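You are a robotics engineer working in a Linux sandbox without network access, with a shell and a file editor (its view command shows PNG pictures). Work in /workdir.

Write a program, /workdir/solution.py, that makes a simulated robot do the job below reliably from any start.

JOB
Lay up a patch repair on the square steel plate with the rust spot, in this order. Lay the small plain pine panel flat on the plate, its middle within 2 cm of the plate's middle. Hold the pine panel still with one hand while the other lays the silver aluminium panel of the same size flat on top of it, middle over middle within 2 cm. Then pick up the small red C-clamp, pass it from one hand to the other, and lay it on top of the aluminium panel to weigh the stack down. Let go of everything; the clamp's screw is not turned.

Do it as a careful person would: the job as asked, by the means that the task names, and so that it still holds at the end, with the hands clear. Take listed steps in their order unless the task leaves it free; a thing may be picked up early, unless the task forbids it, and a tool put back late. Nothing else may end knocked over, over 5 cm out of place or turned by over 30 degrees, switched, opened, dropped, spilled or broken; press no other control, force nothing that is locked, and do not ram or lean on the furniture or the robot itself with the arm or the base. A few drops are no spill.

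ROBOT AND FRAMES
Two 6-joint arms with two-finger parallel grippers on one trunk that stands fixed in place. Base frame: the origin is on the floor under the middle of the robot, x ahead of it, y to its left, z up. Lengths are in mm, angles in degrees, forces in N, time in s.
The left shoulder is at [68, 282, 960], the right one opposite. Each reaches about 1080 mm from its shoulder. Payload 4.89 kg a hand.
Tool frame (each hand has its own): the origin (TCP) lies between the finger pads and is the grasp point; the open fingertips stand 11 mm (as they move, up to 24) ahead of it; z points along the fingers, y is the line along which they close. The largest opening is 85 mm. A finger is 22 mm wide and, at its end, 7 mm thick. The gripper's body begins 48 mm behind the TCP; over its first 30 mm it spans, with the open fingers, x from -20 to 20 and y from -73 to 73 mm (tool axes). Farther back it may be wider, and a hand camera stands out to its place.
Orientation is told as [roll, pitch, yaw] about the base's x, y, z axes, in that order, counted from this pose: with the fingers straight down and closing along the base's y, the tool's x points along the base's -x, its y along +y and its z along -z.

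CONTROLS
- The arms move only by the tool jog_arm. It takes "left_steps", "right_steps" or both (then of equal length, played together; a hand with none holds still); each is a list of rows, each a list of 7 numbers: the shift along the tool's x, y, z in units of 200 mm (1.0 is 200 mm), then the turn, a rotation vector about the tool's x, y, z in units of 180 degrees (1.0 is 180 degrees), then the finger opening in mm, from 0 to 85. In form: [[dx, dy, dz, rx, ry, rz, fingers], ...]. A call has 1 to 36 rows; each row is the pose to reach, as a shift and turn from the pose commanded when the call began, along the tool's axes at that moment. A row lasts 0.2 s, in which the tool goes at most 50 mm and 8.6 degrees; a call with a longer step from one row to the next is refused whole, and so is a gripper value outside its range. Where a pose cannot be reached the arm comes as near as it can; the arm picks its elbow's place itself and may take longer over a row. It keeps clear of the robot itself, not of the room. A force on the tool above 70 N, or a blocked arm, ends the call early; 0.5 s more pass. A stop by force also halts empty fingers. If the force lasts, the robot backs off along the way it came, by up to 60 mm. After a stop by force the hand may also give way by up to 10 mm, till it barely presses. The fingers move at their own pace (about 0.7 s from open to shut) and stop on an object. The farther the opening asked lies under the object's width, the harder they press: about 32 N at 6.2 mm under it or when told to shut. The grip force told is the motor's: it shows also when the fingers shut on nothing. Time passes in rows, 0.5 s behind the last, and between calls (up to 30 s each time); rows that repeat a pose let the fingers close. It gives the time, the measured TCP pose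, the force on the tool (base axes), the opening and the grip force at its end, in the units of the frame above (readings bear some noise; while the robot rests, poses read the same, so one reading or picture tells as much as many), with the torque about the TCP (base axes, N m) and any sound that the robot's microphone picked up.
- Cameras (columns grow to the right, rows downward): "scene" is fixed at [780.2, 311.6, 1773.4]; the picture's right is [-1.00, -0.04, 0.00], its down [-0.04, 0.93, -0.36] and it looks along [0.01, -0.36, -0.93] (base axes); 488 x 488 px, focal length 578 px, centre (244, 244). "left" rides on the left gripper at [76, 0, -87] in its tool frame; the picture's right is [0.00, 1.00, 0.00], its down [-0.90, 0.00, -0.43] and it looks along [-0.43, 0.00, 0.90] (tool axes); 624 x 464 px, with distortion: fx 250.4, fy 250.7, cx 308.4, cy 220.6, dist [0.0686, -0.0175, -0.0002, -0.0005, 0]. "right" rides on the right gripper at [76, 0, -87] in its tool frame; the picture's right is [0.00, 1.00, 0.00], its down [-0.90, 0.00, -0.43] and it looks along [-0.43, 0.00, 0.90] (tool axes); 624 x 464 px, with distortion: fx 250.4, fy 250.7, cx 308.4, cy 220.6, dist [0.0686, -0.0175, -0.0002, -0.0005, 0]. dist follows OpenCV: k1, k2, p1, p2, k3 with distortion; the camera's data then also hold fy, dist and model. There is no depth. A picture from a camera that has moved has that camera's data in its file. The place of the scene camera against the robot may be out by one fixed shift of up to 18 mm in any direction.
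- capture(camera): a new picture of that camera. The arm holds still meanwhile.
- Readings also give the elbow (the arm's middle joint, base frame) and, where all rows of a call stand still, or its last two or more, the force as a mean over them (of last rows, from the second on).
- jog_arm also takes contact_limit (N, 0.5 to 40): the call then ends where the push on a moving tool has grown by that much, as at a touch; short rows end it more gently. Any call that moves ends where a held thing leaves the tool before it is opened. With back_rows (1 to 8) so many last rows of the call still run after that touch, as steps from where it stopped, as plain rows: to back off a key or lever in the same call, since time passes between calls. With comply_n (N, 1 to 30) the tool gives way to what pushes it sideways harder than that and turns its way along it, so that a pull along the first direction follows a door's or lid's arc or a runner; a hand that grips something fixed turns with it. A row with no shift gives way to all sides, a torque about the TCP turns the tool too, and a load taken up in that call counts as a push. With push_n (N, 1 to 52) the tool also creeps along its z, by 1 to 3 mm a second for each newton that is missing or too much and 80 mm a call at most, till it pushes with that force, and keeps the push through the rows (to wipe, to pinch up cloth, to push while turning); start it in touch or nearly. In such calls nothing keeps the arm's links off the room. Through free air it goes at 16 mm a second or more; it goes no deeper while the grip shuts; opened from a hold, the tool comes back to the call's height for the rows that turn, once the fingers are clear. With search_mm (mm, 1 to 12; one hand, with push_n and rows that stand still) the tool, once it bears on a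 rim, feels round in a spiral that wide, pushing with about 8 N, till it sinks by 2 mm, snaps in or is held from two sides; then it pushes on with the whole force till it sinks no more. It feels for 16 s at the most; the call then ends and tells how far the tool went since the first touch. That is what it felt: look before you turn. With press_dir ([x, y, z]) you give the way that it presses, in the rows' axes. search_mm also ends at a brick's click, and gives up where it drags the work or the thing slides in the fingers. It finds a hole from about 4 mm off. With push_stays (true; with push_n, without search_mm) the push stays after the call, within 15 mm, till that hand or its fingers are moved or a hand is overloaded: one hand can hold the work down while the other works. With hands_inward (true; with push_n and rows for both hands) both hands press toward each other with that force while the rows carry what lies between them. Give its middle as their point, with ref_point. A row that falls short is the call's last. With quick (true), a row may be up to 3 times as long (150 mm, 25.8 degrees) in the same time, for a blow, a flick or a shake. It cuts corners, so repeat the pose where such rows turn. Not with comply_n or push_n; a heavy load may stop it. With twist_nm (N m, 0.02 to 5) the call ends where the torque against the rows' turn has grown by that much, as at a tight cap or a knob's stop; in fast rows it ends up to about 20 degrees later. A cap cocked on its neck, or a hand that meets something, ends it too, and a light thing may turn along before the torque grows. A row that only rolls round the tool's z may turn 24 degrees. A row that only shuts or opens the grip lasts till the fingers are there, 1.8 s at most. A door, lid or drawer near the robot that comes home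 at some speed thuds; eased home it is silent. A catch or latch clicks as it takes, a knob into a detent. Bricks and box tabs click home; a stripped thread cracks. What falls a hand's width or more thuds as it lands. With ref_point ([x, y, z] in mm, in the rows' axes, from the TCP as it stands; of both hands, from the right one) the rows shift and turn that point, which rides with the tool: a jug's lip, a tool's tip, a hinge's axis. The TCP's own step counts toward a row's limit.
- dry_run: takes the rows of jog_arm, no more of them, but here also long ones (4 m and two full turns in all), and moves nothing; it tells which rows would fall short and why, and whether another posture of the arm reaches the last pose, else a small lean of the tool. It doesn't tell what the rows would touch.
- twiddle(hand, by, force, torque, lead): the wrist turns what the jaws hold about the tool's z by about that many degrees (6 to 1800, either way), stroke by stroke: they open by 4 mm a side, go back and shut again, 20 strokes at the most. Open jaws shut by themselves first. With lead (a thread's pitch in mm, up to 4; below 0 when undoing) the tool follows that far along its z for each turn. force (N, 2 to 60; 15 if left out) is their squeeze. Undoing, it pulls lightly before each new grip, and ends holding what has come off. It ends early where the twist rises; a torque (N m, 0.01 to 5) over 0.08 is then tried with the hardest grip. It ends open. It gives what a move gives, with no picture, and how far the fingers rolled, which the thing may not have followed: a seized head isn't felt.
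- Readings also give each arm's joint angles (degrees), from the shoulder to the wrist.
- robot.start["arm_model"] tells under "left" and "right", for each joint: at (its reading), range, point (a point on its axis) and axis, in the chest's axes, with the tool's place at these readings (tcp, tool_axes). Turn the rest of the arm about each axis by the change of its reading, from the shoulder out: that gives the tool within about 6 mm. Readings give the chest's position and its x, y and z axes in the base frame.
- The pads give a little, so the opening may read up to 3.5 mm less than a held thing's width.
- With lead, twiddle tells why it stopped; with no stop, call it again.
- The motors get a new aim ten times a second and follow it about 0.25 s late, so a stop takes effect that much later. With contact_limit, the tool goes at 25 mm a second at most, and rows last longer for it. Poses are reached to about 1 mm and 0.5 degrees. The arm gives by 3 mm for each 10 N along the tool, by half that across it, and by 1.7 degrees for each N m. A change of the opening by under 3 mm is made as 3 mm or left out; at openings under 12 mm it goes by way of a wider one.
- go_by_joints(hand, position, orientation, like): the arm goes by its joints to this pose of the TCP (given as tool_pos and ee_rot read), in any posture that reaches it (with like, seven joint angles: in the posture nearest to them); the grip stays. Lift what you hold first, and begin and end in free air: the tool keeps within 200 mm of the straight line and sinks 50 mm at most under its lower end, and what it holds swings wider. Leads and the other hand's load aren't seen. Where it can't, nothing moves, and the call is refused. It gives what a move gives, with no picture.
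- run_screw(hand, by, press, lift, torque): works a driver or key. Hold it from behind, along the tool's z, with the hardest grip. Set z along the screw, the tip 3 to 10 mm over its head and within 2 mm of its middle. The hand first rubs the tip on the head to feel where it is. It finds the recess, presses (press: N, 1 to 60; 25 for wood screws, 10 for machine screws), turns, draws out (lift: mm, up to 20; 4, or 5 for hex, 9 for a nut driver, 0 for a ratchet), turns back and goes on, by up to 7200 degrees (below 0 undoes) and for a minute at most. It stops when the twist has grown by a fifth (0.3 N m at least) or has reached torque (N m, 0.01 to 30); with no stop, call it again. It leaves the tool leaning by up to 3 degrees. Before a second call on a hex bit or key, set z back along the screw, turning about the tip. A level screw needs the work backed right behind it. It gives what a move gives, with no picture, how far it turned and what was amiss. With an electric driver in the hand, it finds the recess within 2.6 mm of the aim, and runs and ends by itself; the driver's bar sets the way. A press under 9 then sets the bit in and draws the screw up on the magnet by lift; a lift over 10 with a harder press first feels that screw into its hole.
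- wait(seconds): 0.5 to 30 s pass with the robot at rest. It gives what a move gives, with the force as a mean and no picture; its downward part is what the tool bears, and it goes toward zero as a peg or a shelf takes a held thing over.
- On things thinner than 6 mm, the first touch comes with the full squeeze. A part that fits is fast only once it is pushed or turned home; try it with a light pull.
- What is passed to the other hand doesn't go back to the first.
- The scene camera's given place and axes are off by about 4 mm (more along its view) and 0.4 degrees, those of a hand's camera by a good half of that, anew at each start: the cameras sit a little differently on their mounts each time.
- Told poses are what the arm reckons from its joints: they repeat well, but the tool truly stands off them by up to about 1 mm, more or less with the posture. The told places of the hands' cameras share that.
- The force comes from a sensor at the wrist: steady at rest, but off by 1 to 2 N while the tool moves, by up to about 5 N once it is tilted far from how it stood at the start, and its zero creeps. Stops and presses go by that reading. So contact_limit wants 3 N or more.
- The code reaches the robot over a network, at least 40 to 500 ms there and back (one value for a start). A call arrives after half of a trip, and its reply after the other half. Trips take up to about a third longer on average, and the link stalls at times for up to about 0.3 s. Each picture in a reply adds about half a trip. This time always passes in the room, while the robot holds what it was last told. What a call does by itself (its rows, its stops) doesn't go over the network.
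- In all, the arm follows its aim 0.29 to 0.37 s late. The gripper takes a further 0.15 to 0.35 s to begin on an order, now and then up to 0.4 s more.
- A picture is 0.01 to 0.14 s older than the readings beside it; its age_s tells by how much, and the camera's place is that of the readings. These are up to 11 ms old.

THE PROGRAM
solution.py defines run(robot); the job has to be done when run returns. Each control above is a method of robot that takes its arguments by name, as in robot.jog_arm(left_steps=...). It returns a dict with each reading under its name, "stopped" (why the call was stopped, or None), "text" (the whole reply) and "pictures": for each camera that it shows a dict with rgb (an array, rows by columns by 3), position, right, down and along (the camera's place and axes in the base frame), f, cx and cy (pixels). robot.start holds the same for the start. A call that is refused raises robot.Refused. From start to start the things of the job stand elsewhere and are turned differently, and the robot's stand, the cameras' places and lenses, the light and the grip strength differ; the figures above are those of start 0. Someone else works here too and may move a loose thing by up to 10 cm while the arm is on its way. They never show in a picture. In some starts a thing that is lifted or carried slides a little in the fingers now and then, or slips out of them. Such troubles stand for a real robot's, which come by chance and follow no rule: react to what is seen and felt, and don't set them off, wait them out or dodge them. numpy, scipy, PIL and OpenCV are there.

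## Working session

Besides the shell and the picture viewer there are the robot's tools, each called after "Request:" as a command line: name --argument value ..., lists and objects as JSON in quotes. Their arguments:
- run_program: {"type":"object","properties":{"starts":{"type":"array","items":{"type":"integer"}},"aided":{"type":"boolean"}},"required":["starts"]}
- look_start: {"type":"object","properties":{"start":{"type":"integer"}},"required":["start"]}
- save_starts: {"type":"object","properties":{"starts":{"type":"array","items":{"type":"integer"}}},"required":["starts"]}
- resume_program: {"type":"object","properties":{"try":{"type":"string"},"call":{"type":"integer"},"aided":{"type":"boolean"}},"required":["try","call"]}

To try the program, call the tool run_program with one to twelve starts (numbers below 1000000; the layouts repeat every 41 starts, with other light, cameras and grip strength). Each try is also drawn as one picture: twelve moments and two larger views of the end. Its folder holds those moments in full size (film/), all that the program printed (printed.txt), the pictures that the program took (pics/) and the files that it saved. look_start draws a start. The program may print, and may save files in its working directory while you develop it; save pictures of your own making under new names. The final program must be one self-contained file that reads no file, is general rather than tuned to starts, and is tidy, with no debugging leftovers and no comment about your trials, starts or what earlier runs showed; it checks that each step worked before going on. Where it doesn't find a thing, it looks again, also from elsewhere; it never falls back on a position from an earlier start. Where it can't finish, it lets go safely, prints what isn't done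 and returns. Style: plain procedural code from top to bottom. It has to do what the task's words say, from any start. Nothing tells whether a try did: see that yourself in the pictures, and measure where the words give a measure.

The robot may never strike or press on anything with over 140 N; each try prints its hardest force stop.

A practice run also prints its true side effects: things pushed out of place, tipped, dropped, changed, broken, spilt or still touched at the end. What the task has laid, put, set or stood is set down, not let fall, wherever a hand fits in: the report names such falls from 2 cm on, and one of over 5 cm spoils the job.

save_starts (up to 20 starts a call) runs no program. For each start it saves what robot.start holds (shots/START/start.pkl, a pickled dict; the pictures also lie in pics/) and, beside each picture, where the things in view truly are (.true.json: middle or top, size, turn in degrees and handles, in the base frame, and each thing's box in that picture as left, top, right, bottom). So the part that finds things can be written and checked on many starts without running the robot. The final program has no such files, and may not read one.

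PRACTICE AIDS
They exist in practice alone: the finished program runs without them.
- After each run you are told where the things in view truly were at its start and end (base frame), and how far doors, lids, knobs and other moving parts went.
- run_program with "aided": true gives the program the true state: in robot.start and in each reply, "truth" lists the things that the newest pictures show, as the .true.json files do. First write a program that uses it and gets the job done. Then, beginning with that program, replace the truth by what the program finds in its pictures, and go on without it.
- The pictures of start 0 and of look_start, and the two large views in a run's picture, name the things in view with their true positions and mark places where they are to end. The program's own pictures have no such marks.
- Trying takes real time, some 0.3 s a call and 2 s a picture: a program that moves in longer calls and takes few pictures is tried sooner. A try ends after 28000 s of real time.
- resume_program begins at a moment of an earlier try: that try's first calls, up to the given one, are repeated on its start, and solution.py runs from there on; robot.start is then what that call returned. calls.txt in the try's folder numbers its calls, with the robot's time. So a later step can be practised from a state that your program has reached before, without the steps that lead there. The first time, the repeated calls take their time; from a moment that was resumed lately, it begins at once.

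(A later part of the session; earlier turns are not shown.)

```bash
cd /workdir && ls && cat src/a_head.py
```

```text
data.py
dev_collect.py
exp1.py
exp2.py
exp3.py
geo.py
lib0.py
mont.py
pics
pics.py
runs
shots
solution.py
src
start0
study.py
study2.py
study3.py
study4.py
summ.py
t_cal.py
t_col.py
t_find.py
t_like.py
t_plan.py
t_search.py
t_stereo.py
t_zoom.py
t_zoom2.py
t_zoom3.py
view
vw.py
"""Lay up a patch: pine panel on the plate, aluminium panel on the held pine, clamp on top.

Poses are 4 x 4 matrices in the base frame, lengths are in mm and angles in degrees.
"""
from functools import lru_cache
from itertools import product
from types import SimpleNamespace

import cv2
import numpy as np
from numpy.linalg import inv, norm
from scipy.ndimage import distance_transform_edt
from scipy.spatial import cKDTree
from scipy.spatial.distance import cdist
from scipy.spatial.transform import Rotation

BENCH = 810.0
UP = np.array([0.0, 0.0, 1.0])
SIDE = {"left": -1.0, "right": 1.0}
OTHER = {"left": "right", "right": "left"}

PLATE, PINE, ALU, CLAMP = "steel plate", "pine panel", "aluminium panel", "clamp"
SIZE = {PLATE: (140, 140, 12), PINE: (90, 56, 20), ALU: (90, 56, 20), CLAMP: (56, 95, 16)}
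# Each thing as boxes (middle, size) in its own frame; of the clamp, the three red bars.
PARTS = {name: [((0, 0, 0), size)] for name, size in SIZE.items()}
PARTS[CLAMP] = [((-23.5, 12.7, 0), (9, 60, 16)), ((-5.5, 43, 0), (36, 9, 16)),
                ((-5.5, -18, 0), (36, 9, 16))]

# What the program knows at the moment; run() fills it.
S = SimpleNamespace()


class Failed(Exception):
    """A step that didn't work; the text says why."""


# ---------------------------------------------------------------- geometry

def unit(vector):
    return vector / norm(vector)


def heading(angle):
    return np.array([np.cos(np.radians(angle)), np.sin(np.radians(angle)), 0.0])


def pose(position, rotation=np.eye(3)):
    result = np.eye(4)
    result[:3, :3], result[:3, 3] = rotation, position
    return result


def turn(axes, angles):
    return Rotation.from_euler(axes, angles, degrees=True).as_matrix()


def shifted(frame, shift):
    return pose(frame[:3, 3] + shift, frame[:3, :3])


def apply(frame, points):
    return np.asarray(points, float) @ frame[:3, :3].T + frame[:3, 3]


def azimuth(vector):
    return np.degrees(np.arctan2(vector[1], vector[0]))


def angle_between(a, b):
    return np.degrees(Rotation.from_matrix(a[:3, :3].T @ b[:3, :3]).magnitude())


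@lru_cache(maxsize=4096)
def pointing(direction, tilt, roll=0):
    """Tool axes with the fingers leaning by tilt towards direction, the camera behind them."""
    return turn("ZYZ", [direction, 180 - tilt, roll])


# ---------------------------------------------------------------- the robot's shape

UPPER_ARM, FOREARM, WRIST_SIDE, WRIST_LINK, TOOL_LENGTH = 425.0, 392.0, 134.0, 100.0, 242.0
FINGER_BALLS = 12


def tip_length(gap):
    """How far the fingertips stand ahead of the TCP at this opening."""
    return np.sqrt(57.5 ** 2 - (gap / 2 - 5.5) ** 2) - 33


def cross(a, b):
    return np.array([a[1] * b[2] - a[2] * b[1], a[2] * b[0] - a[0] * b[2],
                     a[0] * b[1] - a[1] * b[0]])


def posture(hand, tool):
    """Where the arm's links lie for this pose of the tool, elbow up."""
    side, along = SIDE[hand], tool[:3, 2]
    wrist = tool[:3, 3] - TOOL_LENGTH * along
    x, y, _ = wrist - S.shoulder[hand]
    swing = np.arctan2(y, x) - side * np.arcsin(min(1, WRIST_SIDE / np.hypot(x, y)))
    ahead = heading(np.degrees(swing))
    inward = side * cross(UP, ahead)
    link = unit(side * cross(along, inward))
    bend = wrist - WRIST_LINK * link
    out, up = (bend - S.shoulder[hand]) @ ahead, bend[2] - S.shoulder[hand][2]
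    stretch = np.hypot(out, up)
    lean = np.arctan2(out, up) - np.arccos(
        min(1, (stretch ** 2 + UPPER_ARM ** 2 - FOREARM ** 2) / (2 * stretch * UPPER_ARM)))
    elbow = S.shoulder[hand] + UPPER_ARM * (ahead * np.sin(lean) + UP * np.cos(lean))
    roll = np.degrees(np.arctan2(side * along @ cross(tool[:3, 0], link), -link @ tool[:3, 0]))
    reachable = 250 < stretch < 813 and abs(roll) < 168 and abs(along @ inward) < 0.96
    return SimpleNamespace(wrist=wrist, link=link, bend=bend, inward=inward, elbow=elbow,
                           stretch=stretch, roll=roll, reachable=reachable)


@lru_cache(maxsize=None)
def gripper_balls(gap):
    """The gripper with its camera as balls (x, y, z, radius) in the tool frame, fingers first."""
    tip, y = tip_length(gap), gap / 2
    balls = [(7 * i, j * (y + out), tip - back, radius) for i, j in product((-1, 1), repeat=2)
             for out, back, radius in ((3.5, 4, 4.5), (5.5, 13, 5.5), (7, 24, 6.5))]
    for i, j in product((-1, 1), repeat=2):
        balls += [(7 * i, j * (y + 7), tip - 35, 7), (7 * i, j * (y + 18), tip - 45, 7)]
        outer = np.linspace((y + 26, tip - 50), (57 + gap / 9, -67 - 0.28 * gap), 5)
        balls += [(8 * i, j * a, b, 7.5) for a, b in outer]
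        balls += [(13 * i, j * (y + 7), tip - 45, 7.5), (13 * i, j * (y / 2 + 12), -50, 7.5)]
    for j in (-1, 1):
        balls += [(0, 12 * j, -70, 22), (0, 17 * j, -86, 27)]
        balls += [(-48, 6 * j, z, 12) for z in (-93, -107, -121)]
    balls += [(0, 0, z, 39) for z in np.linspace(-98, -262, 8)]
    balls += [(83, 0, -101, 23), (52, 0, -116, 12)]
    return np.array(balls, float)


def placed(balls, frame):
    return np.column_stack([apply(frame, balls[:, :3]), balls[:, 3]])


def arm_balls(hand, tool, gap):
    """Gripper, wrist and forearm as balls (x, y, z, radius) in the base frame."""
    arm, gripper = posture(hand, tool), gripper_balls(round(gap))
    forearm = arm.bend - 127 * arm.inward
    ends = ((arm.wrist + 10 * arm.link, arm.bend - 10 * arm.link, 5),
            (arm.bend + 20 * arm.inward, forearm - 15 * arm.inward, 6), (forearm, arm.elbow, 11))
    links = [a + (b - a) * (np.arange(n) / (n - 1))[:, None] for a, b, n in ends]
    middles = np.vstack([apply(tool, gripper[:, :3])] + links)
    radii = np.concatenate([gripper[:, 3], np.full(20, 42.0), (52, 62)])
    return np.column_stack([middles, radii])


def gap_between(a, b):
    return (cdist(a[:, :3], b[:, :3]) - a[:, 3:] - b[:, 3]).min()


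# ---------------------------------------------------------------- moving

def tool_pose(hand):
    rotation = turn("xyz", S.reading[hand + "_ee_rot"]) @ np.diag([-1.0, 1, -1])
    return pose(S.reading[hand + "_tool_pos"], rotation)


def finger_gap(hand):
    return S.reading[hand + "_finger_gap"]


def line(hand, start, goal, step):
    """Poses along a straight line, with the last joint turning the way that its limits allow."""
    rolls = posture(hand, start).roll, posture(hand, goal).roll
    count = int(max(norm(goal[:3, 3] - start[:3, 3]) / step, angle_between(start, goal) / 7)) + 1
    while True:
        poses = []
        for t in np.arange(1, count + 1) / count:
            between = start + t * (goal - start)
            z = between[:3, 2] = unit(between[:3, 2])
            roll = np.radians(rolls[0] + t * (rolls[1] - rolls[0]))
            x = Rotation.from_rotvec(SIDE[hand] * roll * z).apply(-posture(hand, between).link)
            poses.append(pose(between[:3, 3], np.column_stack([x, cross(z, x), z])))
        worst = max(angle_between(a, b) for a, b in zip([start] + poses, poses))
        if worst <= 8 or count > 200:
            return poses
        count += 1 + count // 6


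def jog(hand, poses, **options):
    """Runs the hand through the poses. Tells whether it came to the end without a stop."""
    for first in range(0, len(poses), 36):
        rows = []
        for goal in poses[first:first + 36]:
            step = inv(S.aim[hand]) @ goal
            spin = Rotation.from_matrix(step[:3, :3]).as_rotvec() / np.pi
            rows.append([*map(float, step[:3, 3] / 200), *map(float, spin), S.opening[hand]])
        S.reading = S.robot.jog_arm(**{hand + "_steps": rows}, **options)
        there = tool_pose(hand)
        if S.reading["stopped"] or norm(there[:3, 3] - goal[:3, 3]) > 6:
            S.aim[hand] = there
            return False
        S.aim[hand] = goal
    return True


def move(hand, goal, step=20, **options):
    return jog(hand, line(hand, S.aim[hand], goal, step), **options)


def set_fingers(hand, opening):
    S.opening[hand] = opening
    jog(hand, [S.aim[hand]] * 2)
    return finger_gap(hand)
```

```bash
cd /workdir && cat src/b_cam.py src/c_find.py
```

```text
# ---------------------------------------------------------------- cameras

def view_of(picture, shift=np.zeros(3)):
    """A picture with its camera's pose (x right, y down, z along), lens and colour maps.

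    The colours are brightness, warmth (wood against metal) and yellowness (pine against bench).
    """
    axes = np.column_stack([picture["right"], picture["down"], picture["along"]])
    rgb = np.asarray(picture["rgb"], np.uint8)
    mix = np.array([[0.12, 0.12, 0.12], [0.7, 0, -0.7], [-1.1, 2.1, -1]], np.float32)
    colours = np.log(rgb.astype(np.float32) + 12) @ mix.T
    colours[..., 2] -= np.median(colours[..., 2][rgb.max(axis=2) > 0.4 * rgb.max()])
    return SimpleNamespace(rgb=rgb, colours=colours, clear=np.ones(rgb.shape[:2], np.float32),
                           frame=pose(picture["position"] + shift, axes),
                           focal=np.array([picture["f"], picture.get("fy", picture["f"])]),
                           middle=np.array([picture["cx"], picture["cy"]]) - 0.5,
                           radial=[float(k) for k in picture.get("dist", (0, 0))[:2]])


def project(view, points):
    """Pixels (column, row) of points in the base frame; far outside for those out of sight."""
    local = (points - view.frame[:3, 3]).astype(np.float32) @ view.frame[:3, :3].astype(np.float32)
    ray = local[..., :2] / np.maximum(local[..., 2:], 1e-3)
    r2 = np.minimum(ray[..., :1] ** 2 + ray[..., 1:] ** 2, 3)
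    ray *= 1 + r2 * (view.radial[0] + r2 * view.radial[1])
    return np.clip(view.middle + view.focal * ray, -999, 9999).astype(np.float32)


def sample(image, pixels):
    """The image's values at a two-dimensional array of pixels, zero outside."""
    return cv2.remap(image, pixels, None, cv2.INTER_LINEAR)


def blurred(image, sigma):
    return cv2.GaussianBlur(image, (0, 0), sigma)


def hide(view, balls):
    """Marks the pixels that these balls cover."""
    depths = (balls[:, :3] - view.frame[:3, 3]) @ view.frame[:3, 2]
    for pixel, depth, radius in zip(project(view, balls[:, :3]), depths, balls[:, 3]):
        if depth > radius + 15:
            size = round(view.focal[0] * radius / depth) + 2
            cv2.circle(view.clear, [round(float(p)) for p in pixel], size, 0, -1)


def stereo_points(first, second):
    """Points on the sharp edges that two views from one camera, moved without turning, show."""
    base = second.frame[:3, 3] - first.frame[:3, 3]
    down = unit(cross(first.frame[:3, 2], base))
    axes = np.column_stack([unit(base), down, cross(unit(base), down)])
    columns, rows = np.meshgrid(np.arange(-420, 320), np.arange(-320, 320))
    rays = np.dstack([columns, rows, np.full_like(rows, 250)]) @ axes.T
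    pixels = [project(view, view.frame[:3, 3] + rays) for view in (first, second)]
    images = [sample(view.rgb, p) for view, p in zip((first, second), pixels)]
    matcher = cv2.StereoSGBM_create(8, 96, 5, 600, 3600, disp12MaxDiff=1, uniquenessRatio=12,
                                    speckleWindowSize=150, speckleRange=1,
                                    mode=cv2.STEREO_SGBM_MODE_HH)
    disparity = matcher.compute(*images) / 16
    smooth = np.log(blurred(images[0].astype(np.float32), 1.2) + 25)
    sharp = abs(cv2.Sobel(smooth, -1, 1, 0)).max(axis=2) > 0.2
    clear = cv2.erode(sample(first.clear, pixels[0]), np.ones((7, 7))) > 0.5
    partner = np.maximum(0, columns - columns.min() - disparity).astype(int)
    good = (disparity > 9) & sharp & clear & np.take_along_axis(clear, partner, 1)
    return first.frame[:3, 3] + rays[good] * (norm(base) / disparity[good])[:, None]


# ---------------------------------------------------------------- finding things in a picture

# Points on the cross that marks a panel's middle, then points between its arms.
MARK = np.array([(r * np.cos(a), r * np.sin(a), 10) for first, radii in ((0, (4, 7.5)), (0.785, (8, 12)))
                 for r in radii for a in first + np.arange(4) * np.pi / 2])


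def along_edges(corners, spacing):
    """Points along a chain of straight edges, and the normals to their right."""
    points, normals = [], []
    for a, b in zip(np.array(corners[:-1], float), np.array(corners[1:], float)):
        count = max(1, round(norm(b - a) / spacing))
        points += [a + (b - a) * (k + 1) / (count + 1) for k in range(count)]
        normals += [cross(unit(b - a), UP)] * count
    return np.array(points), np.array(normals)


@lru_cache(maxsize=None)
def outline(name):
    """A thing's edge points, their outward normals and points on its face, in its own frame."""
    bevel = 1.7 if name == PLATE else 0
    x, y, z = np.array(SIZE[name]) / 2 - (bevel, bevel, 0)
    if name == CLAMP:
        chain = [(12.5, 38.5), (12.5, 47.5), (-28, 47.5), (-28, -22.5), (12.5, -22.5),
                 (12.5, -13.5), (-19, -13.5), (-19, 38.5), (12.5, 38.5)]
        face = [(-23.5, b, 0) for b in range(-14, 40, 9)] + list(product((-12, 0, 8), (43, -18), [0]))
        return *along_edges([(a, b, 0) for a, b in chain], 6), np.array(face, float)
    chain = [(x, y, z), (-x, y, z), (-x, -y, z), (x, -y, z), (x, y, z)]
    points, normals = along_edges(chain, (x + y) / 14)
    return points, normals, points[::3] * (0.75, 0.75, 1)


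def likeness(name, colours):
    """How far colours are those of the thing, from 0 to 1."""
    bright, warm, yellow = np.moveaxis(colours, -1, 0)
    if name == CLAMP:
        return np.clip((-yellow - 0.12) / 0.3, 0, 1) * np.clip(warm / 0.2, 0, 1)
    lit = np.clip((bright - 1.42) / 0.1, 0, 1)
    if name == PINE:
        return lit * np.clip((yellow - 0.02) / 0.05, 0, 1) * np.clip((0.28 - yellow) / 0.06, 0, 1)
    return lit * np.clip((0.13 - warm) / 0.1, 0, 1) * np.clip((0.1 - abs(yellow)) / 0.05, 0, 1)


def match(view, name, frames, slack):
    """For each pose: how well the thing's shape fits within slack, and how much of it is in sight."""
    def pixels(local):
        return project(view, local @ frames[:, :3, :3].transpose(0, 2, 1) + frames[:, None, :3, 3])

    points, normals, _ = outline(name)
    per_mm = view.focal[0] / max(40, (frames[0, :3, 3] - view.frame[:3, 3]) @ view.frame[:3, 2])
    slack = max(slack, 1.3 / per_mm)
    colours = blurred(view.colours, 0.55 * slack * per_mm)
    if name == CLAMP:
        # Its sides are as red as its top, so the near rim shows at the bottom of the bars.
        eye = (view.frame[:3, 3] - frames[:, :3, 3])[:, None] @ frames[:, :3, :3]
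        facing = ((eye - points) * normals).sum(axis=2) / norm(eye, axis=2)
        points = points - 6.5 * np.tanh(8 * facing)[..., None] * UP - 0.5 * normals
    inner, outer = pixels(points - slack * normals), pixels(points + slack * normals)
    within = sample(colours, inner)
    if name == CLAMP:
        step, rough = np.maximum(0, (sample(colours, outer) - within)[..., 2]) / 4, 0
    else:
        step = norm(sample(colours, outer) - within, axis=2)
        rough = norm(sample(colours, pixels(points - (3 + 2 * slack) * normals)) - within, axis=2)
    weight = sample(view.clear, inner) * sample(view.clear, outer)
    fit = (weight * step / (step + rough + 0.035)).sum(axis=1)
    fit /= weight.sum(axis=1) + 0.1 * len(normals)
    if name in (PINE, ALU):
        lines = cv2.morphologyEx(blurred(view.colours[..., 0], 0.7), cv2.MORPH_BLACKHAT, np.ones((7, 7)))
        lines = cv2.dilate(lines / (lines + 0.025), np.ones((1 + 2 * int(slack * per_mm / 3),) * 2))
        on, off = sample(blurred(lines, 0.7) * view.clear, pixels(MARK)).reshape(-1, 2, 8).mean(axis=2).T
        fit += 0.4 * (on - off)
    return fit, weight.mean(axis=1)


def fit_pose(view, name, guess, shift, spin, axes=(0, 1, 2)):
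    """The best pose within shift and spin of the guess, how well it fits and how much is in sight.

    It is shifted along the guess's axes named first and turned about the last one.
    """
    spacing, frame = max(2, shift / 7), guess
    counts = [int(shift / spacing)] * (len(axes) - 1) + [int(spin / spacing / 1.5)]
    for _ in range(5):
        amounts = spacing * np.array(list(product(*[range(-n, n + 1) for n in counts])))
        steps = np.tile(np.eye(4), (len(amounts), 1, 1))
        steps[:, axes[:-1], 3] = amounts[:, :-1]
        steps[:, :3, :3] = turn("xyz"[axes[-1]], 1.5 * amounts[:, -1:])
        fits, shares = match(view, name, frame @ steps, spacing)
        best = np.argmax(fits)
        frame, spacing, counts = frame @ steps[best], spacing / 2, [2] * len(axes)
    return frame, fits[best], shares[best]


def colour_share(view, name, frame):
    """How far the thing's face has the right colours, from 0 to 1; the plate needs its rust spot."""
    colours, face = blurred(view.colours, 1.5), outline(name)[2]
    pixels = project(view, apply(frame, [face, face * (0.35, 0.35, 1)]))
    weight, (rim, middle) = sample(view.clear, pixels)[0], sample(colours, pixels)
    share = (weight * likeness(name, rim)).sum() / max(weight.sum(), 2)
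    if name == PLATE and not S.laid:
        share *= np.clip((np.median(rim[:, 2]) - middle[:, 2].mean()) / 0.03, 0, 1)
    return min(1, share / 0.7)


def search(view, name, height, near=None):
    """Likely poses, best first, of the thing lying flat with its middle at this height."""
    ground = np.dstack(np.meshgrid(np.arange(540, 1200, 3), np.arange(-640, 540, 3),
                                   [height + outline(name)[2][0, 2]])).astype(float)
    alike = sample(likeness(name, blurred(view.colours, 1)) * view.clear, project(view, ground))
    x, y = np.meshgrid(*[np.arange(-111, 112, 3)] * 2)
    period, peaks, found = {PLATE: 90, CLAMP: 360}.get(name, 180), 0, []
    for yaw in range(0, period, 10):
        local = np.dstack([x, y, 0 * x]) @ turn("z", yaw)
        beyond = np.min([(abs(local - middle) - np.array(size) / 2).max(axis=2)
                         for middle, size in PARTS[name]], axis=0)
        inside, border = beyond < 0, (beyond > 4) & (beyond < 20)
        kernel = inside / inside.sum() - border / border.sum()
        peaks = np.maximum(peaks, cv2.filter2D(alike, -1, kernel))
    if near is not None:
        peaks[norm(ground[..., :2] - near[:2], axis=2) > 150] = 0
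    for _ in range(5):
        row, column = np.unravel_index(np.argmax(peaks), peaks.shape)
        if peaks[row, column] < 0.15:
            break
        guess = pose([*ground[row, column, :2], height])
        frame, fit, share = fit_pose(view, name, guess, 21, period / 2)
        found.append((fit * min(1, share / 0.6) * (0.4 + 0.6 * colour_share(view, name, frame)), frame))
        cv2.circle(peaks, (int(column), int(row)), 14, 0, -1)
    return sorted(found, key=lambda entry: -entry[0])


def mount_error(views, tool, gap):
    """How far a hand's camera truly sits from its given place, told by where the fingers show.

    The views belong to one opening of the fingers; tool is the hand's pose in the first.
    """
    y, z = gap / 2, tip_length(gap) - 0.2
    edges = [((9.7, y + 1.5, z), (9.7, y + 5.5, z), (0, 0, 1)),
             ((7, y, z), (-9, y, z), (0, -1, 0)),
             ((-12.3, y, z - 4), (-12.3, y, z - 30), (0, -1, 0)),
             ((9.7, y + 7, z - 2), (9.7, y + 7, z - 7), (0, 1, 0))]
    points = np.vstack([np.linspace(a, b, 6) * (1, j, 1) for a, b, _ in edges for j in (-1, 1)])
    normals = np.vstack([np.tile(n, (6, 1)) * (1, j, 1) for _, _, n in edges for j in (-1, 1)])
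    error, spacing, span = np.zeros(3), 1.0, range(-7, 8)
    for _ in range(4):
        errors = error + spacing * np.array(list(product(span, repeat=3)))
        outer, inner = [project(views[0], apply(tool, points + out * normals - errors[:, None]))
                        for out in (0.5 + spacing / 2, -0.5 - spacing / 2)]
        contrast = 0
        for view in views:
            bright = blurred(view.colours[..., 0], 0.7 + spacing)
            contrast += np.sqrt(np.maximum(sample(bright, outer) - sample(bright, inner), 0) + 0.02)
        error = errors[np.argmax(contrast.sum(axis=1))]
        spacing, span = spacing / 2, range(-3, 4)
    return error
```

```bash
cd /workdir && cat src/d_room.py
```

```text
# ---------------------------------------------------------------- room to move

GRID_CORNER, GRID_CELL, GRID_SHAPE = np.array([540.0, -700.0, BENCH]), 5.0, np.array([140, 280, 70])


def distance_to(name, frame, points):
    beyond = abs((points - frame[:3, 3]) @ frame[:3, :3]) - np.array(SIZE[name]) / 2
    return norm(np.maximum(beyond, 0), axis=1)


def grid_cells(points):
    return np.clip(np.rint((points - GRID_CORNER) / GRID_CELL).astype(int), 0, GRID_SHAPE - 1)


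def map_clutter(points):
    """Keeps the distance to whatever else stands on the bench, from points on it."""
    inside = (points > GRID_CORNER + 24 * UP) & (points < GRID_CORNER + GRID_CELL * GRID_SHAPE)
    points = points[inside.all(axis=1)]
    for name, frame in S.things.items():
        points = points[distance_to(name, frame, points) > 25]
    points = points[cKDTree(points).query_ball_point(points, 7, return_length=True) >= 14]
    taken = np.zeros(GRID_SHAPE, bool)
    taken[tuple(grid_cells(points).T)] = True
    taken = np.logical_or.accumulate(taken[..., ::-1], axis=2)[..., ::-1]
    S.clutter = distance_transform_edt(~taken, GRID_CELL).astype(np.float32)


def body_balls(name, frame):
    """A thing of the job as balls in the base frame."""
    x, y, z = np.array(SIZE[name]) / 2
    spots = product(np.linspace(8 - x, x - 8, 5), np.linspace(8 - y, y - 8, 5), [0])
    return np.column_stack([apply(frame, list(spots)), np.full(25, z + 2)])


def hand_balls(hand, tool):
    """The arm as it is now, with what it holds, at this pose of the tool."""
    balls = arm_balls(hand, tool, finger_gap(hand))
    if S.held[hand]:
        name, grip = S.held[hand]
        balls = np.vstack([balls, body_balls(name, tool @ inv(grip))])
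    return balls


def clearance(balls, things, touched=()):
    """How much room an arm has, where 20 is ample and under 4 too little.

    The bench and the job's things are known better than the clutter and may come closer,
    closest of all to the fingers.
    """
    middles, radii = balls[:, :3], balls[:, 3]
    known, fingers = middles[:, 2] - BENCH - radii, np.inf
    for name, frame in things.items():
        distance = distance_to(name, frame, middles) - radii
        known = np.minimum(known, distance)
        if name not in touched:
            fingers = min(fingers, distance[:FINGER_BALLS].min())
    clutter = S.clutter[tuple(grid_cells(middles).T)] - radii
    return min(clutter.min(), known[FINGER_BALLS:].min() + 8, 6 + 4 * fingers)


def shortfall(room, ample):
    return np.inf if room < 4 else (max(0, ample - room) / 4) ** 2


def hover(tool):
    """The pose from which the hand comes in to this one."""
    return shifted(tool, 30 * UP - 50 * tool[:3, 2])


def strain(hand, tool, gap, things, touched=()):
    """What it costs to work at this pose: nothing if there is reach and room to spare."""
    arms = posture(hand, tool), posture(hand, shifted(tool, 40 * UP)), posture(hand, hover(tool))
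    if not all(arm.reachable for arm in arms):
        return np.inf
    room = clearance(arm_balls(hand, tool, gap), things, touched)
    if room >= 4:
        room = min(room, clearance(arm_balls(hand, hover(tool), gap), things))
    return shortfall(room, 20) + (max(0, arms[1].stretch - 790) / 8) ** 2


def route_cost(hand, poses):
    other = hand_balls(OTHER[hand], S.aim[OTHER[hand]])
    rooms = []
    for tool in [S.aim[hand]] + poses:
        if rooms and not posture(hand, tool).reachable:
            return np.inf
        balls = hand_balls(hand, tool)
        rooms.append(min(clearance(balls, S.things), gap_between(balls, other)))
    allowance = max(0, 6 - rooms[0])
    return sum(shortfall(room + allowance, 28) for room in rooms)


def travel(hand, goal):
    """Takes the hand to the goal by the lowest way that is clear, with a load over the bench."""
    start, routes = S.aim[hand], []
    for rise, pull, detour in product((0, 40, 90, 150, 220), (0, 1), (0, 1)):
        height = min(max(start[2, 3], goal[2, 3]) + rise, 1130)
        corners = []
        for end in (start, goal):
            way = UP - pull * end[:3, 2]
            corners.append(shifted(end, way / way[2] * max(0, height - end[2, 3])))
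        if detour:
            back = 780 if S.held[hand] else 640
            corners[1:1] = [shifted(corner, [min(0, back - corner[0, 3]), 0, 0]) for corner in corners]
        poses = [start]
        for corner in corners + [goal]:
            if not np.allclose(corner, poses[-1], atol=0.01):
                poses += line(hand, poses[-1], corner, 22 if S.held[hand] else 35)
        if len(poses) == 1:
            return
        overhang = min(start[0, 3], goal[0, 3], 780) - min(tool[0, 3] for tool in poses)
        cost = len(poses) / 3 + (rise + 4 * max(0, overhang)) / 20 * bool(S.held[hand])
        if cost < min([route[0] for route in routes], default=np.inf):
            routes.append((cost + route_cost(hand, poses[1:]), poses[1:]))
    cost, poses = min(routes, key=lambda route: route[0])
    if cost == np.inf:
        raise Failed(f"the {hand} hand has no clear way")
    if not jog(hand, poses):
        raise Failed(f"the {hand} hand was stopped on its way")


def park(hand):
    """Takes an empty hand back, out of the other's way and out of the scene camera's sight line."""
    if not S.held[hand]:
        travel(hand, pose([590, -340 * SIDE[hand], 1060], pointing(0, 0)))


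# ---------------------------------------------------------------- planning

HALF_TURN = pose([0, 0, 0], turn("z", 180))
PANEL_OPEN, CLAMP_OPEN = 65, 54
WIDTH = {PINE: 56, ALU: 56, CLAMP: 40.5}


def without(*names):
    return {name: frame for name, frame in S.things.items() if name not in names}


def both_ways(frame):
    return frame, frame @ HALF_TURN


def cheapest(options):
    """Of tuples that begin with a cost, the cheapest; its cost is infinite if there is none."""
    return min(options, key=lambda option: option[0], default=(np.inf, None))


def astride(name, direction, tilt, corner):
    """The tool in a thing's frame with a finger on either side of it.

    The fingers' lowest corner is at this place along direction, just above the thing's underside.
    """
    rotation, lean = pointing(direction, tilt), np.radians(abs(tilt))
    ahead = heading(direction) * (-1 if tilt < 0 else 1)
    tip = (corner + 11 * np.cos(lean)) * ahead + (2 - SIZE[name][2] / 2 + 11 * np.sin(lean)) * UP
    if name == CLAMP:
        tip[0] = -7.75
    return pose(tip - tip_length(WIDTH[name]) * rotation[:, 2], rotation)


def grip_at(name, direction, tilt, place):
    """Like astride, but with the pads' middle at this place, halfway up the thing."""
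    lean, depth = np.radians(max(abs(tilt), 1)), SIZE[name][2] / 2 - 2
    behind = depth * np.tan(lean)
    ahead = min(depth / np.tan(lean), 22 / np.cos(lean) - behind)
    return astride(name, direction, tilt, place - (ahead - behind) / 2)


def panel_picks(name, things):
    """The right hand's ways to take a panel: cost, grip and the panel's pose that it refers to."""
    picks = []
    for tilt, place in product(range(-50, 51, 10), (0, -12, 12, -24, 24)):
        grip = grip_at(name, 0, tilt, place)
        cost, frame = cheapest((strain("right", frame @ grip, PANEL_OPEN, things, [name]), frame)
                               for frame in both_ways(things[name]))
        if cost < np.inf:
            picks.append((cost + (place / 14) ** 2 + abs(tilt) / 30, grip, frame))
    return picks


@lru_cache(maxsize=None)
def holds(pressing):
    """Ways to hold the pine that leave its top nearly free: cost, tool and the aluminium's pose.

    The fingers either grip one end by its sides or, shut, press on the rim of one long side.
    The aluminium lies off the middle by what they take up. Poses are in the pine's frame.
    """
    if not pressing:
        ways = []
        for tilt in (35, 45, -35, -45, -55, -65):
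            lean = np.radians(abs(tilt))
            front = min(22 * np.cos(lean), 22 / np.cos(lean) - 18 * np.tan(lean))
            tool = astride(PINE, 0 if tilt > 0 else 180, tilt, -35 - front)
            ways.append((0, tool, pose([13, 0, 20])))
        return ways
    ways = []
    for direction, tilt, roll in product(range(-140, -19, 10), range(35, 66, 6), (90, 270)):
        rotation = pointing(direction, tilt, roll)
        tips = np.array(list(product((-11, 11), (-7, 7), [tip_length(0)]))) @ rotation.T
        lowest = tips[tips[:, 2] < tips[:, 2].min() + 0.5]
        contact = lowest[np.argmin(lowest[:, 1])]
        offset = 4 + contact[1] - tips[:, 1].min() + 2.5
        ways += [(12 + (offset - 10) / 2, pose((place, 24, 10) - contact, rotation), pose([0, -offset, 20]))
                 for place in (0, 19, 38) if offset < 15.5]
    return ways


def plan_alu(pine, picks, pressing):
    """The best way to hold the pine at this pose and lay the aluminium on it, with its cost."""
    things, best = without(PINE, ALU), (np.inf, None)
    usual = pine @ pose([0, -13, 20] if pressing else [13, 0, 20])
    layers = []
    for (cost, grip, source), way in product(picks, both_ways(np.eye(4))):
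        cost += strain("right", usual @ way @ grip, PANEL_OPEN, things)
        if cost < np.inf:
            layers.append((cost, grip, source, way))
    layers.sort(key=lambda layer: layer[0])
    gap = 0 if pressing else PANEL_OPEN
    for base, holder, alu in holds(pressing) if layers else ():
        base += strain("left", pine @ holder, gap, things, [PLATE])
        if base + layers[0][0] >= best[0]:
            continue
        left = arm_balls("left", pine @ holder, 0 if pressing else WIDTH[PINE])
        for cost, grip, source, way in layers:
            if base + cost >= best[0]:
                break
            tool = pine @ alu @ way @ grip
            cost += base + shortfall(min(gap_between(left, arm_balls("right", at, PANEL_OPEN))
                                         for at in (tool, hover(tool))), 15)
            if cost < best[0]:
                best = cost, SimpleNamespace(pine=pine, holder=holder, pressing=pressing,
                                             alu=alu @ way, grip=grip, source=source)
    return best


def plan_pine():
    """How to take the pine and where to lay it, so that the aluminium can follow."""
    alu_picks, picks = panel_picks(ALU, without(PINE)), panel_picks(PINE, S.things)
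    middle, others, options = S.things[PLATE][:3, 3] + 16 * UP, without(PINE), []
    for pressing, nearer in product((False, True), (0, 9)):
        if cheapest(options)[0] < 6 + 12 * pressing:
            continue
        for yaw in range(0, 360, 10):
            pine = pose(middle - (nearer, 0, 0), turn("z", yaw))
            later = plan_alu(pine, alu_picks, pressing)[0] + nearer / 3
            if later < cheapest(options)[0]:
                options += [(later + cost + strain("right", goal @ grip, PANEL_OPEN, others, [PLATE]),
                             (source, grip, goal))
                            for (cost, grip, source), goal in product(picks, both_ways(pine))]
    return cheapest(options)


def clamp_grips():
    """Grips across the clamp: cost, grip and the end (handle or far jaw) that the hand leans to."""
    return [(abs(tilt - 35) / 15, grip_at(CLAMP, direction, tilt, place), direction)
            for direction, place in ((90, -2), (270, -42)) for tilt in range(0, 61, 10)]


def clamp_goals():
    """Poses with the clamp's weight over the aluminium's middle, about along its length."""
    return [(abs(yaw) / 10, way @ pose([0, 0, 18], turn("z", 90 + yaw)) @ pose([6, -7, 0]))
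            for way in both_ways(S.things[ALU]) for yaw in (0, -10, 10, -20, 20)]


def plan_meeting(giver, grip, second):
    """The best pose for the clamp to change hands at, low over a free part of the bench."""
    things, options = without(CLAMP), []
    for y, z, yaw in product(range(-240, 241, 80), (885, 930), range(0, 360, 30)):
        frame = pose([800, y, z], turn("z", yaw))
        if SIDE[giver] * (frame @ second)[1, 2] > 0.01 or SIDE[giver] * (frame @ grip)[1, 2] < -0.01:
            continue
        below = np.array([[800, y, BENCH]])
        nearest = min(distance_to(name, at, below)[0] for name, at in things.items())
        cost = max(0, 110 - nearest) / 15 + (z - 885) / 20 + abs(y) / 200
        if cost < cheapest(options)[0]:
            cost += strain(giver, frame @ grip, CLAMP_OPEN, things)
            cost += strain(OTHER[giver], frame @ second, CLAMP_OPEN, things)
            gap = gap_between(arm_balls(giver, frame @ grip, CLAMP_OPEN)[FINGER_BALLS:],
                              arm_balls(OTHER[giver], frame @ second, CLAMP_OPEN)[FINGER_BALLS:])
            options.append((cost + shortfall(gap, 20), frame))
    return cheapest(options)


def plan_clamp(givers):
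    """Which hand takes the clamp, with which grip, the other hand's grip and where they meet."""
    pairs, best = [], (np.inf, None)
    for giver in givers:
        firsts = [(cost + strain(giver, S.things[CLAMP] @ grip, CLAMP_OPEN, S.things, [CLAMP]), grip, end)
                  for cost, grip, end in clamp_grips()]
        seconds = [(cost + plan_goal(OTHER[giver], CLAMP, grip, clamp_goals())[0], grip, end)
                   for cost, grip, end in clamp_grips()]
        for (first_cost, grip, end), (second_cost, second, other_end) in product(firsts, seconds):
            if end != other_end:
                gap = gap_between(placed(gripper_balls(CLAMP_OPEN), grip),
                                  placed(gripper_balls(CLAMP_OPEN), second))
                pairs.append((first_cost + second_cost + shortfall(gap, 14), giver, grip, second))
    for cost, giver, grip, second in sorted(pairs, key=lambda pair: pair[0])[:12]:
        if cost < best[0]:
            extra, meeting = plan_meeting(giver, grip, second)
            best = cheapest([best, (cost + extra, (giver, grip, second, meeting))])
    return best


def plan_goal(hand, name, grip, goals):
    """Of goals (cost, pose) for a thing held by this grip, the one that is easiest to lay it at."""
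    opening = CLAMP_OPEN if name == CLAMP else PANEL_OPEN
    things = without(name)
    return cheapest((cost + strain(hand, goal @ grip, opening, things, S.laid + [PLATE]), goal)
                    for cost, goal in goals)
```

```bash
cd /workdir && cat solution.py | tail -80; cat t_plan.py; cat data.py pics.py t_search.py
```

```text
def tool_pose(hand):
    rotation = turn("xyz", S.reading[hand + "_ee_rot"]) @ np.diag([-1.0, 1, -1])
    return pose(S.reading[hand + "_tool_pos"], rotation)


def finger_gap(hand):
    return S.reading[hand + "_finger_gap"]


def line(hand, start, goal, step):
    """Poses along a straight line, with the last joint turning the way that its limits allow."""
    rolls = posture(hand, start).roll, posture(hand, goal).roll
    count = int(max(norm(goal[:3, 3] - start[:3, 3]) / step, angle_between(start, goal) / 7)) + 1
    while True:
        poses = []
        for t in np.arange(1, count + 1) / count:
            between = start + t * (goal - start)
            z = between[:3, 2] = unit(between[:3, 2])
            roll = np.radians(rolls[0] + t * (rolls[1] - rolls[0]))
            x = Rotation.from_rotvec(SIDE[hand] * roll * z).apply(-posture(hand, between).link)
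            poses.append(pose(between[:3, 3], np.column_stack([x, cross(z, x), z])))
        worst = max(angle_between(a, b) for a, b in zip([start] + poses, poses))
        if worst <= 8 or count > 200:
            return poses
        count += 1 + count // 6


def jog(hand, poses, **options):
    """Runs the hand through the poses. Tells whether it came to the end without a stop."""
    for first in range(0, len(poses), 36):
        rows = []
        for goal in poses[first:first + 36]:
            step = inv(S.aim[hand]) @ goal
            spin = Rotation.from_matrix(step[:3, :3]).as_rotvec() / np.pi
            rows.append([*map(float, step[:3, 3] / 200), *map(float, spin), S.opening[hand]])
        S.reading = S.robot.jog_arm(**{hand + "_steps": rows}, **options)
        there = tool_pose(hand)
        if S.reading["stopped"] or norm(there[:3, 3] - goal[:3, 3]) > 6:
            S.aim[hand] = there
            return False
        S.aim[hand] = goal
    return True


def move(hand, goal, step=20, **options):
    return jog(hand, line(hand, S.aim[hand], goal, step), **options)


def set_fingers(hand, opening):
    S.opening[hand] = opening
    jog(hand, [S.aim[hand]] * 2)
    return finger_gap(hand)
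import pickle
def run(robot):
    S.robot,S.reading=robot,robot.start
    S.shoulder={h:np.array(robot.start['chest position'])+robot.start['arm_model'][h]['point'][0] for h in SIDE}
    S.aim={h:tool_pose(h) for h in SIDE}; S.opening={h:85 for h in SIDE}
    T={t['name']:t for t in robot.start['truth']}; out=[]
    def cap(h,tag):
        r=robot.capture(camera=h); out.append(dict(tag=tag,hand=h,pic=r['pictures'][h],truth=r['truth'],tool=tool_pose(h),gap=finger_gap(h)))
        print(tag,np.round(tool_pose(h)[:3,3]-S.aim[h][:3,3],1),round(angle_between(tool_pose(h),S.aim[h]),2))
    for h,ys in (('left',(130,180)),('right',(-200,-250))):
        for y in ys:
            move(h,pose([730,y,1070],pointing(0,22)),45); cap(h,'stereo')
    move('left',pose([600,330,1070],pointing(0,0)),45)
    def look(h,n,tilt,az):
        R=pointing(az,tilt); g=pose(np.array(T[n]['centre'])-R@[55,0,132],R)
        if posture(h,g).reachable: move(h,g,45); cap(h,'look '+n); return True
    for n in ('hitch plate','pine cleat','aluminium spacer'):
        for tilt in (0,15,30,45):
            if look('right',n,tilt,10): break
    S.opening['right']=66
    for n,tilt in (('aluminium spacer',50),('pine cleat',30)):
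        R=pointing(0,tilt); c=np.array(T[n]['centre']); g=pose(c-20*R[:,2]+70*UP,R)
        move('right',shifted(S.aim['right'],0),45); move('right',shifted(g,60*UP),45); move('right',g,30); cap('right','hover '+n); move('right',shifted(g,60*UP),45)
    move('right',pose([600,-330,1070],pointing(0,0)),45)
    for tilt in (0,15,30):
        if look('left','C-clamp',tilt,-10): break
    pickle.dump(dict(start=robot.start,caps=out),open('data.pkl','wb'))
exec(''.join(open('src/'+f).read() for f in ('a_head.py','b_cam.py','c_find.py','d_room.py')))
import study,sys,time
from pics import NAMES
S.shoulder={h:np.array([60,-420*SIDE[h],960.]) for h in SIDE}
def desc(T): return '(az %d tilt %d)'%(azimuth(T[:3,2]) if T[2,2]>-.999 else azimuth(-T[:3,0]),np.degrees(np.arccos(-T[2,2]))*(-1 if T[2,0]>.01 else 1))
def world(s):
    th,cl=study.layout(s); S.things={}; S.laid=[]
    taken=np.zeros(GRID_SHAPE,bool); cl=cl[((cl>GRID_CORNER)&(cl<GRID_CORNER+5*GRID_SHAPE)).all(1)]; taken[tuple(grid_cells(cl).T)]=True
    S.clutter=distance_transform_edt(~np.logical_or.accumulate(taken[...,::-1],axis=2)[...,::-1],5).astype(np.float32)
    S.things={NAMES[n]:pose(t['centre'],turn('z',t['yaw'])) for n,t in th.items() if n in NAMES}
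def plan_all(s):
    t0=time.time(); c,p=plan_pine(); out=f'{s:2d} pine {c:.1f} {time.time()-t0:.0f}s'
    if c==np.inf: return out
    src,grip,goal=p; out+=desc(goal@grip); S.things[PINE]=goal; S.laid=[PINE]; t0=time.time()
    picks=panel_picks(ALU,S.things); c,p=cheapest(plan_alu(w,picks,pr) for w in both_ways(goal) for pr in (False,True))
    out+=f' | alu {c:.1f} {time.time()-t0:.0f}s'
    if c==np.inf: return out
    out+=f" {'PRESS' if p.pressing else 'grip'} {desc(p.pine@p.holder)} off {norm(p.alu[:2,3]):.0f} lay{desc(p.pine@p.alu@p.grip)} sh {p.grip[0,3]:.0f}"
    S.things[ALU]=p.pine@p.alu; S.laid=[PINE,ALU]; t0=time.time(); c,p=plan_clamp(list(SIDE))
    out+=f' | clamp {c:.1f} {time.time()-t0:.0f}s'
    if c==np.inf: return out
    g,a,b,m=p; return out+f" {g} {'S1' if a[1,3]<20 else 'S2'}{desc(S.things[CLAMP]@a)} meet {m[1,3]:.0f},{m[2,3]:.0f}{desc(m@b)}"
if __name__=='__main__':
  for s in map(int,sys.argv[1:]): world(s); print(plan_all(s),flush=True)
import pickle,glob,numpy as np,cv2
def load():
    return {int(f.split('start')[1].split('/')[0]):pickle.load(open(f,'rb')) for f in sorted(glob.glob('runs/007_start*/data.pkl'))}
def mont(ims,cols):
    h=max(i.shape[0] for i in ims); w=max(i.shape[1] for i in ims)
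    out=np.zeros((h*((len(ims)+cols-1)//cols),w*cols,3),np.uint8)
    for k,i in enumerate(ims):
        if i.ndim==2: i=np.dstack([i]*3)
        out[k//cols*h:k//cols*h+i.shape[0],k%cols*w:k%cols*w+i.shape[1]]=i
    return out
def save(name,ims,cols): cv2.imwrite('view/'+name,mont(ims,cols)[:,:,::-1])
import pickle,json,numpy as np
from data import *
NAMES={'hitch plate':'steel plate','pine cleat':'pine panel','aluminium spacer':'aluminium panel','C-clamp':'clamp'}
def start_pics():
    for s in range(60):
        d=pickle.load(open(f'shots/{s}/start.pkl','rb')); T={}
        for ss in (s%41,s%41+41):
          for c in ('scene','left','right'):
            try:
                for t in json.load(open(f'shots/{ss}/pics/000_{c}.true.json'))['things']:
                    if t['name'] in NAMES: T[NAMES[t['name']]]=t
            except FileNotFoundError: pass
        yield s,d,T
def run_pics():
    for s,d in load().items():
        T={NAMES[t['name']]:t for t in d['start']['truth'] if t['name'] in NAMES}
        for c in d['caps']: yield s,c,T
from t_find import *
import sys
S.laid=set()
np.set_printoptions(precision=1,suppress=True,linewidth=170)
H={PLATE:816,PINE:820,ALU:820,CLAMP:818}; R={}
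def do(tag,v,T,tol):
    for n,t in T.items():
        t0=time.time(); f=search(v,n,H[n]); dt=time.time()-t0
        vis=match(v,n,pose(t['centre'],turn('z',t['yaw']))[None],2)[1][0]
        good=[(q,e) for q,F in f for e in [err(n,F,t)] if norm(e[:2])<tol and abs(e[2])<6]
        bad=[(q,e) for q,F in f for e in [err(n,F,t)] if not(norm(e[:2])<tol and abs(e[2])<6)]
        q,e=good[0] if good else (0,np.zeros(3)); b,eb=bad[0] if bad else (0,0)
        R.setdefault((tag[0],n),[]).append((q,b,vis,dt,*e))
        if (vis>.8 and q<=b and tag[0]!='hove') or b>.5: print(tag,n,'q %.2f bad %.2f vis %.2f'%(q,b,vis),eb)
if sys.argv[1]=='scene':
  for s,st,T in start_pics(): do(('scene',s),view_of(st['pictures']['scene']),T,32)
else:
  for s,d in D.items():
    T={NAMES[t['name']]:t for t in d['start']['truth'] if t['name'] in NAMES}
    M={h:mount_error([view_of(d['start']['pictures'][h])],pose(d['start'][h+'_tool_pos'],np.diag([-1.,1,-1])),85.2)*(s!=0) for h in SIDE}
    for k,c in enumerate(d['caps']):
        if k in (0,2,4,5,6,9): do((c['tag'][:4],s,k),mk(c,M[c['hand']]),T,10)
for k,a in R.items():
    a=np.array(a); g=(a[:,2]>.8)
    print(k,(a[g,0]>a[g,1]).sum(),'of',g.sum(),'good q',np.percentile(a[g,0],[0,10,50])*100,'bad',np.percentile(a[:,1],[50,90,100])*100,'dt %.2f'%a[:,3].mean(),'err',a[g,4:].mean(0),a[g,4:].std(0))
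```

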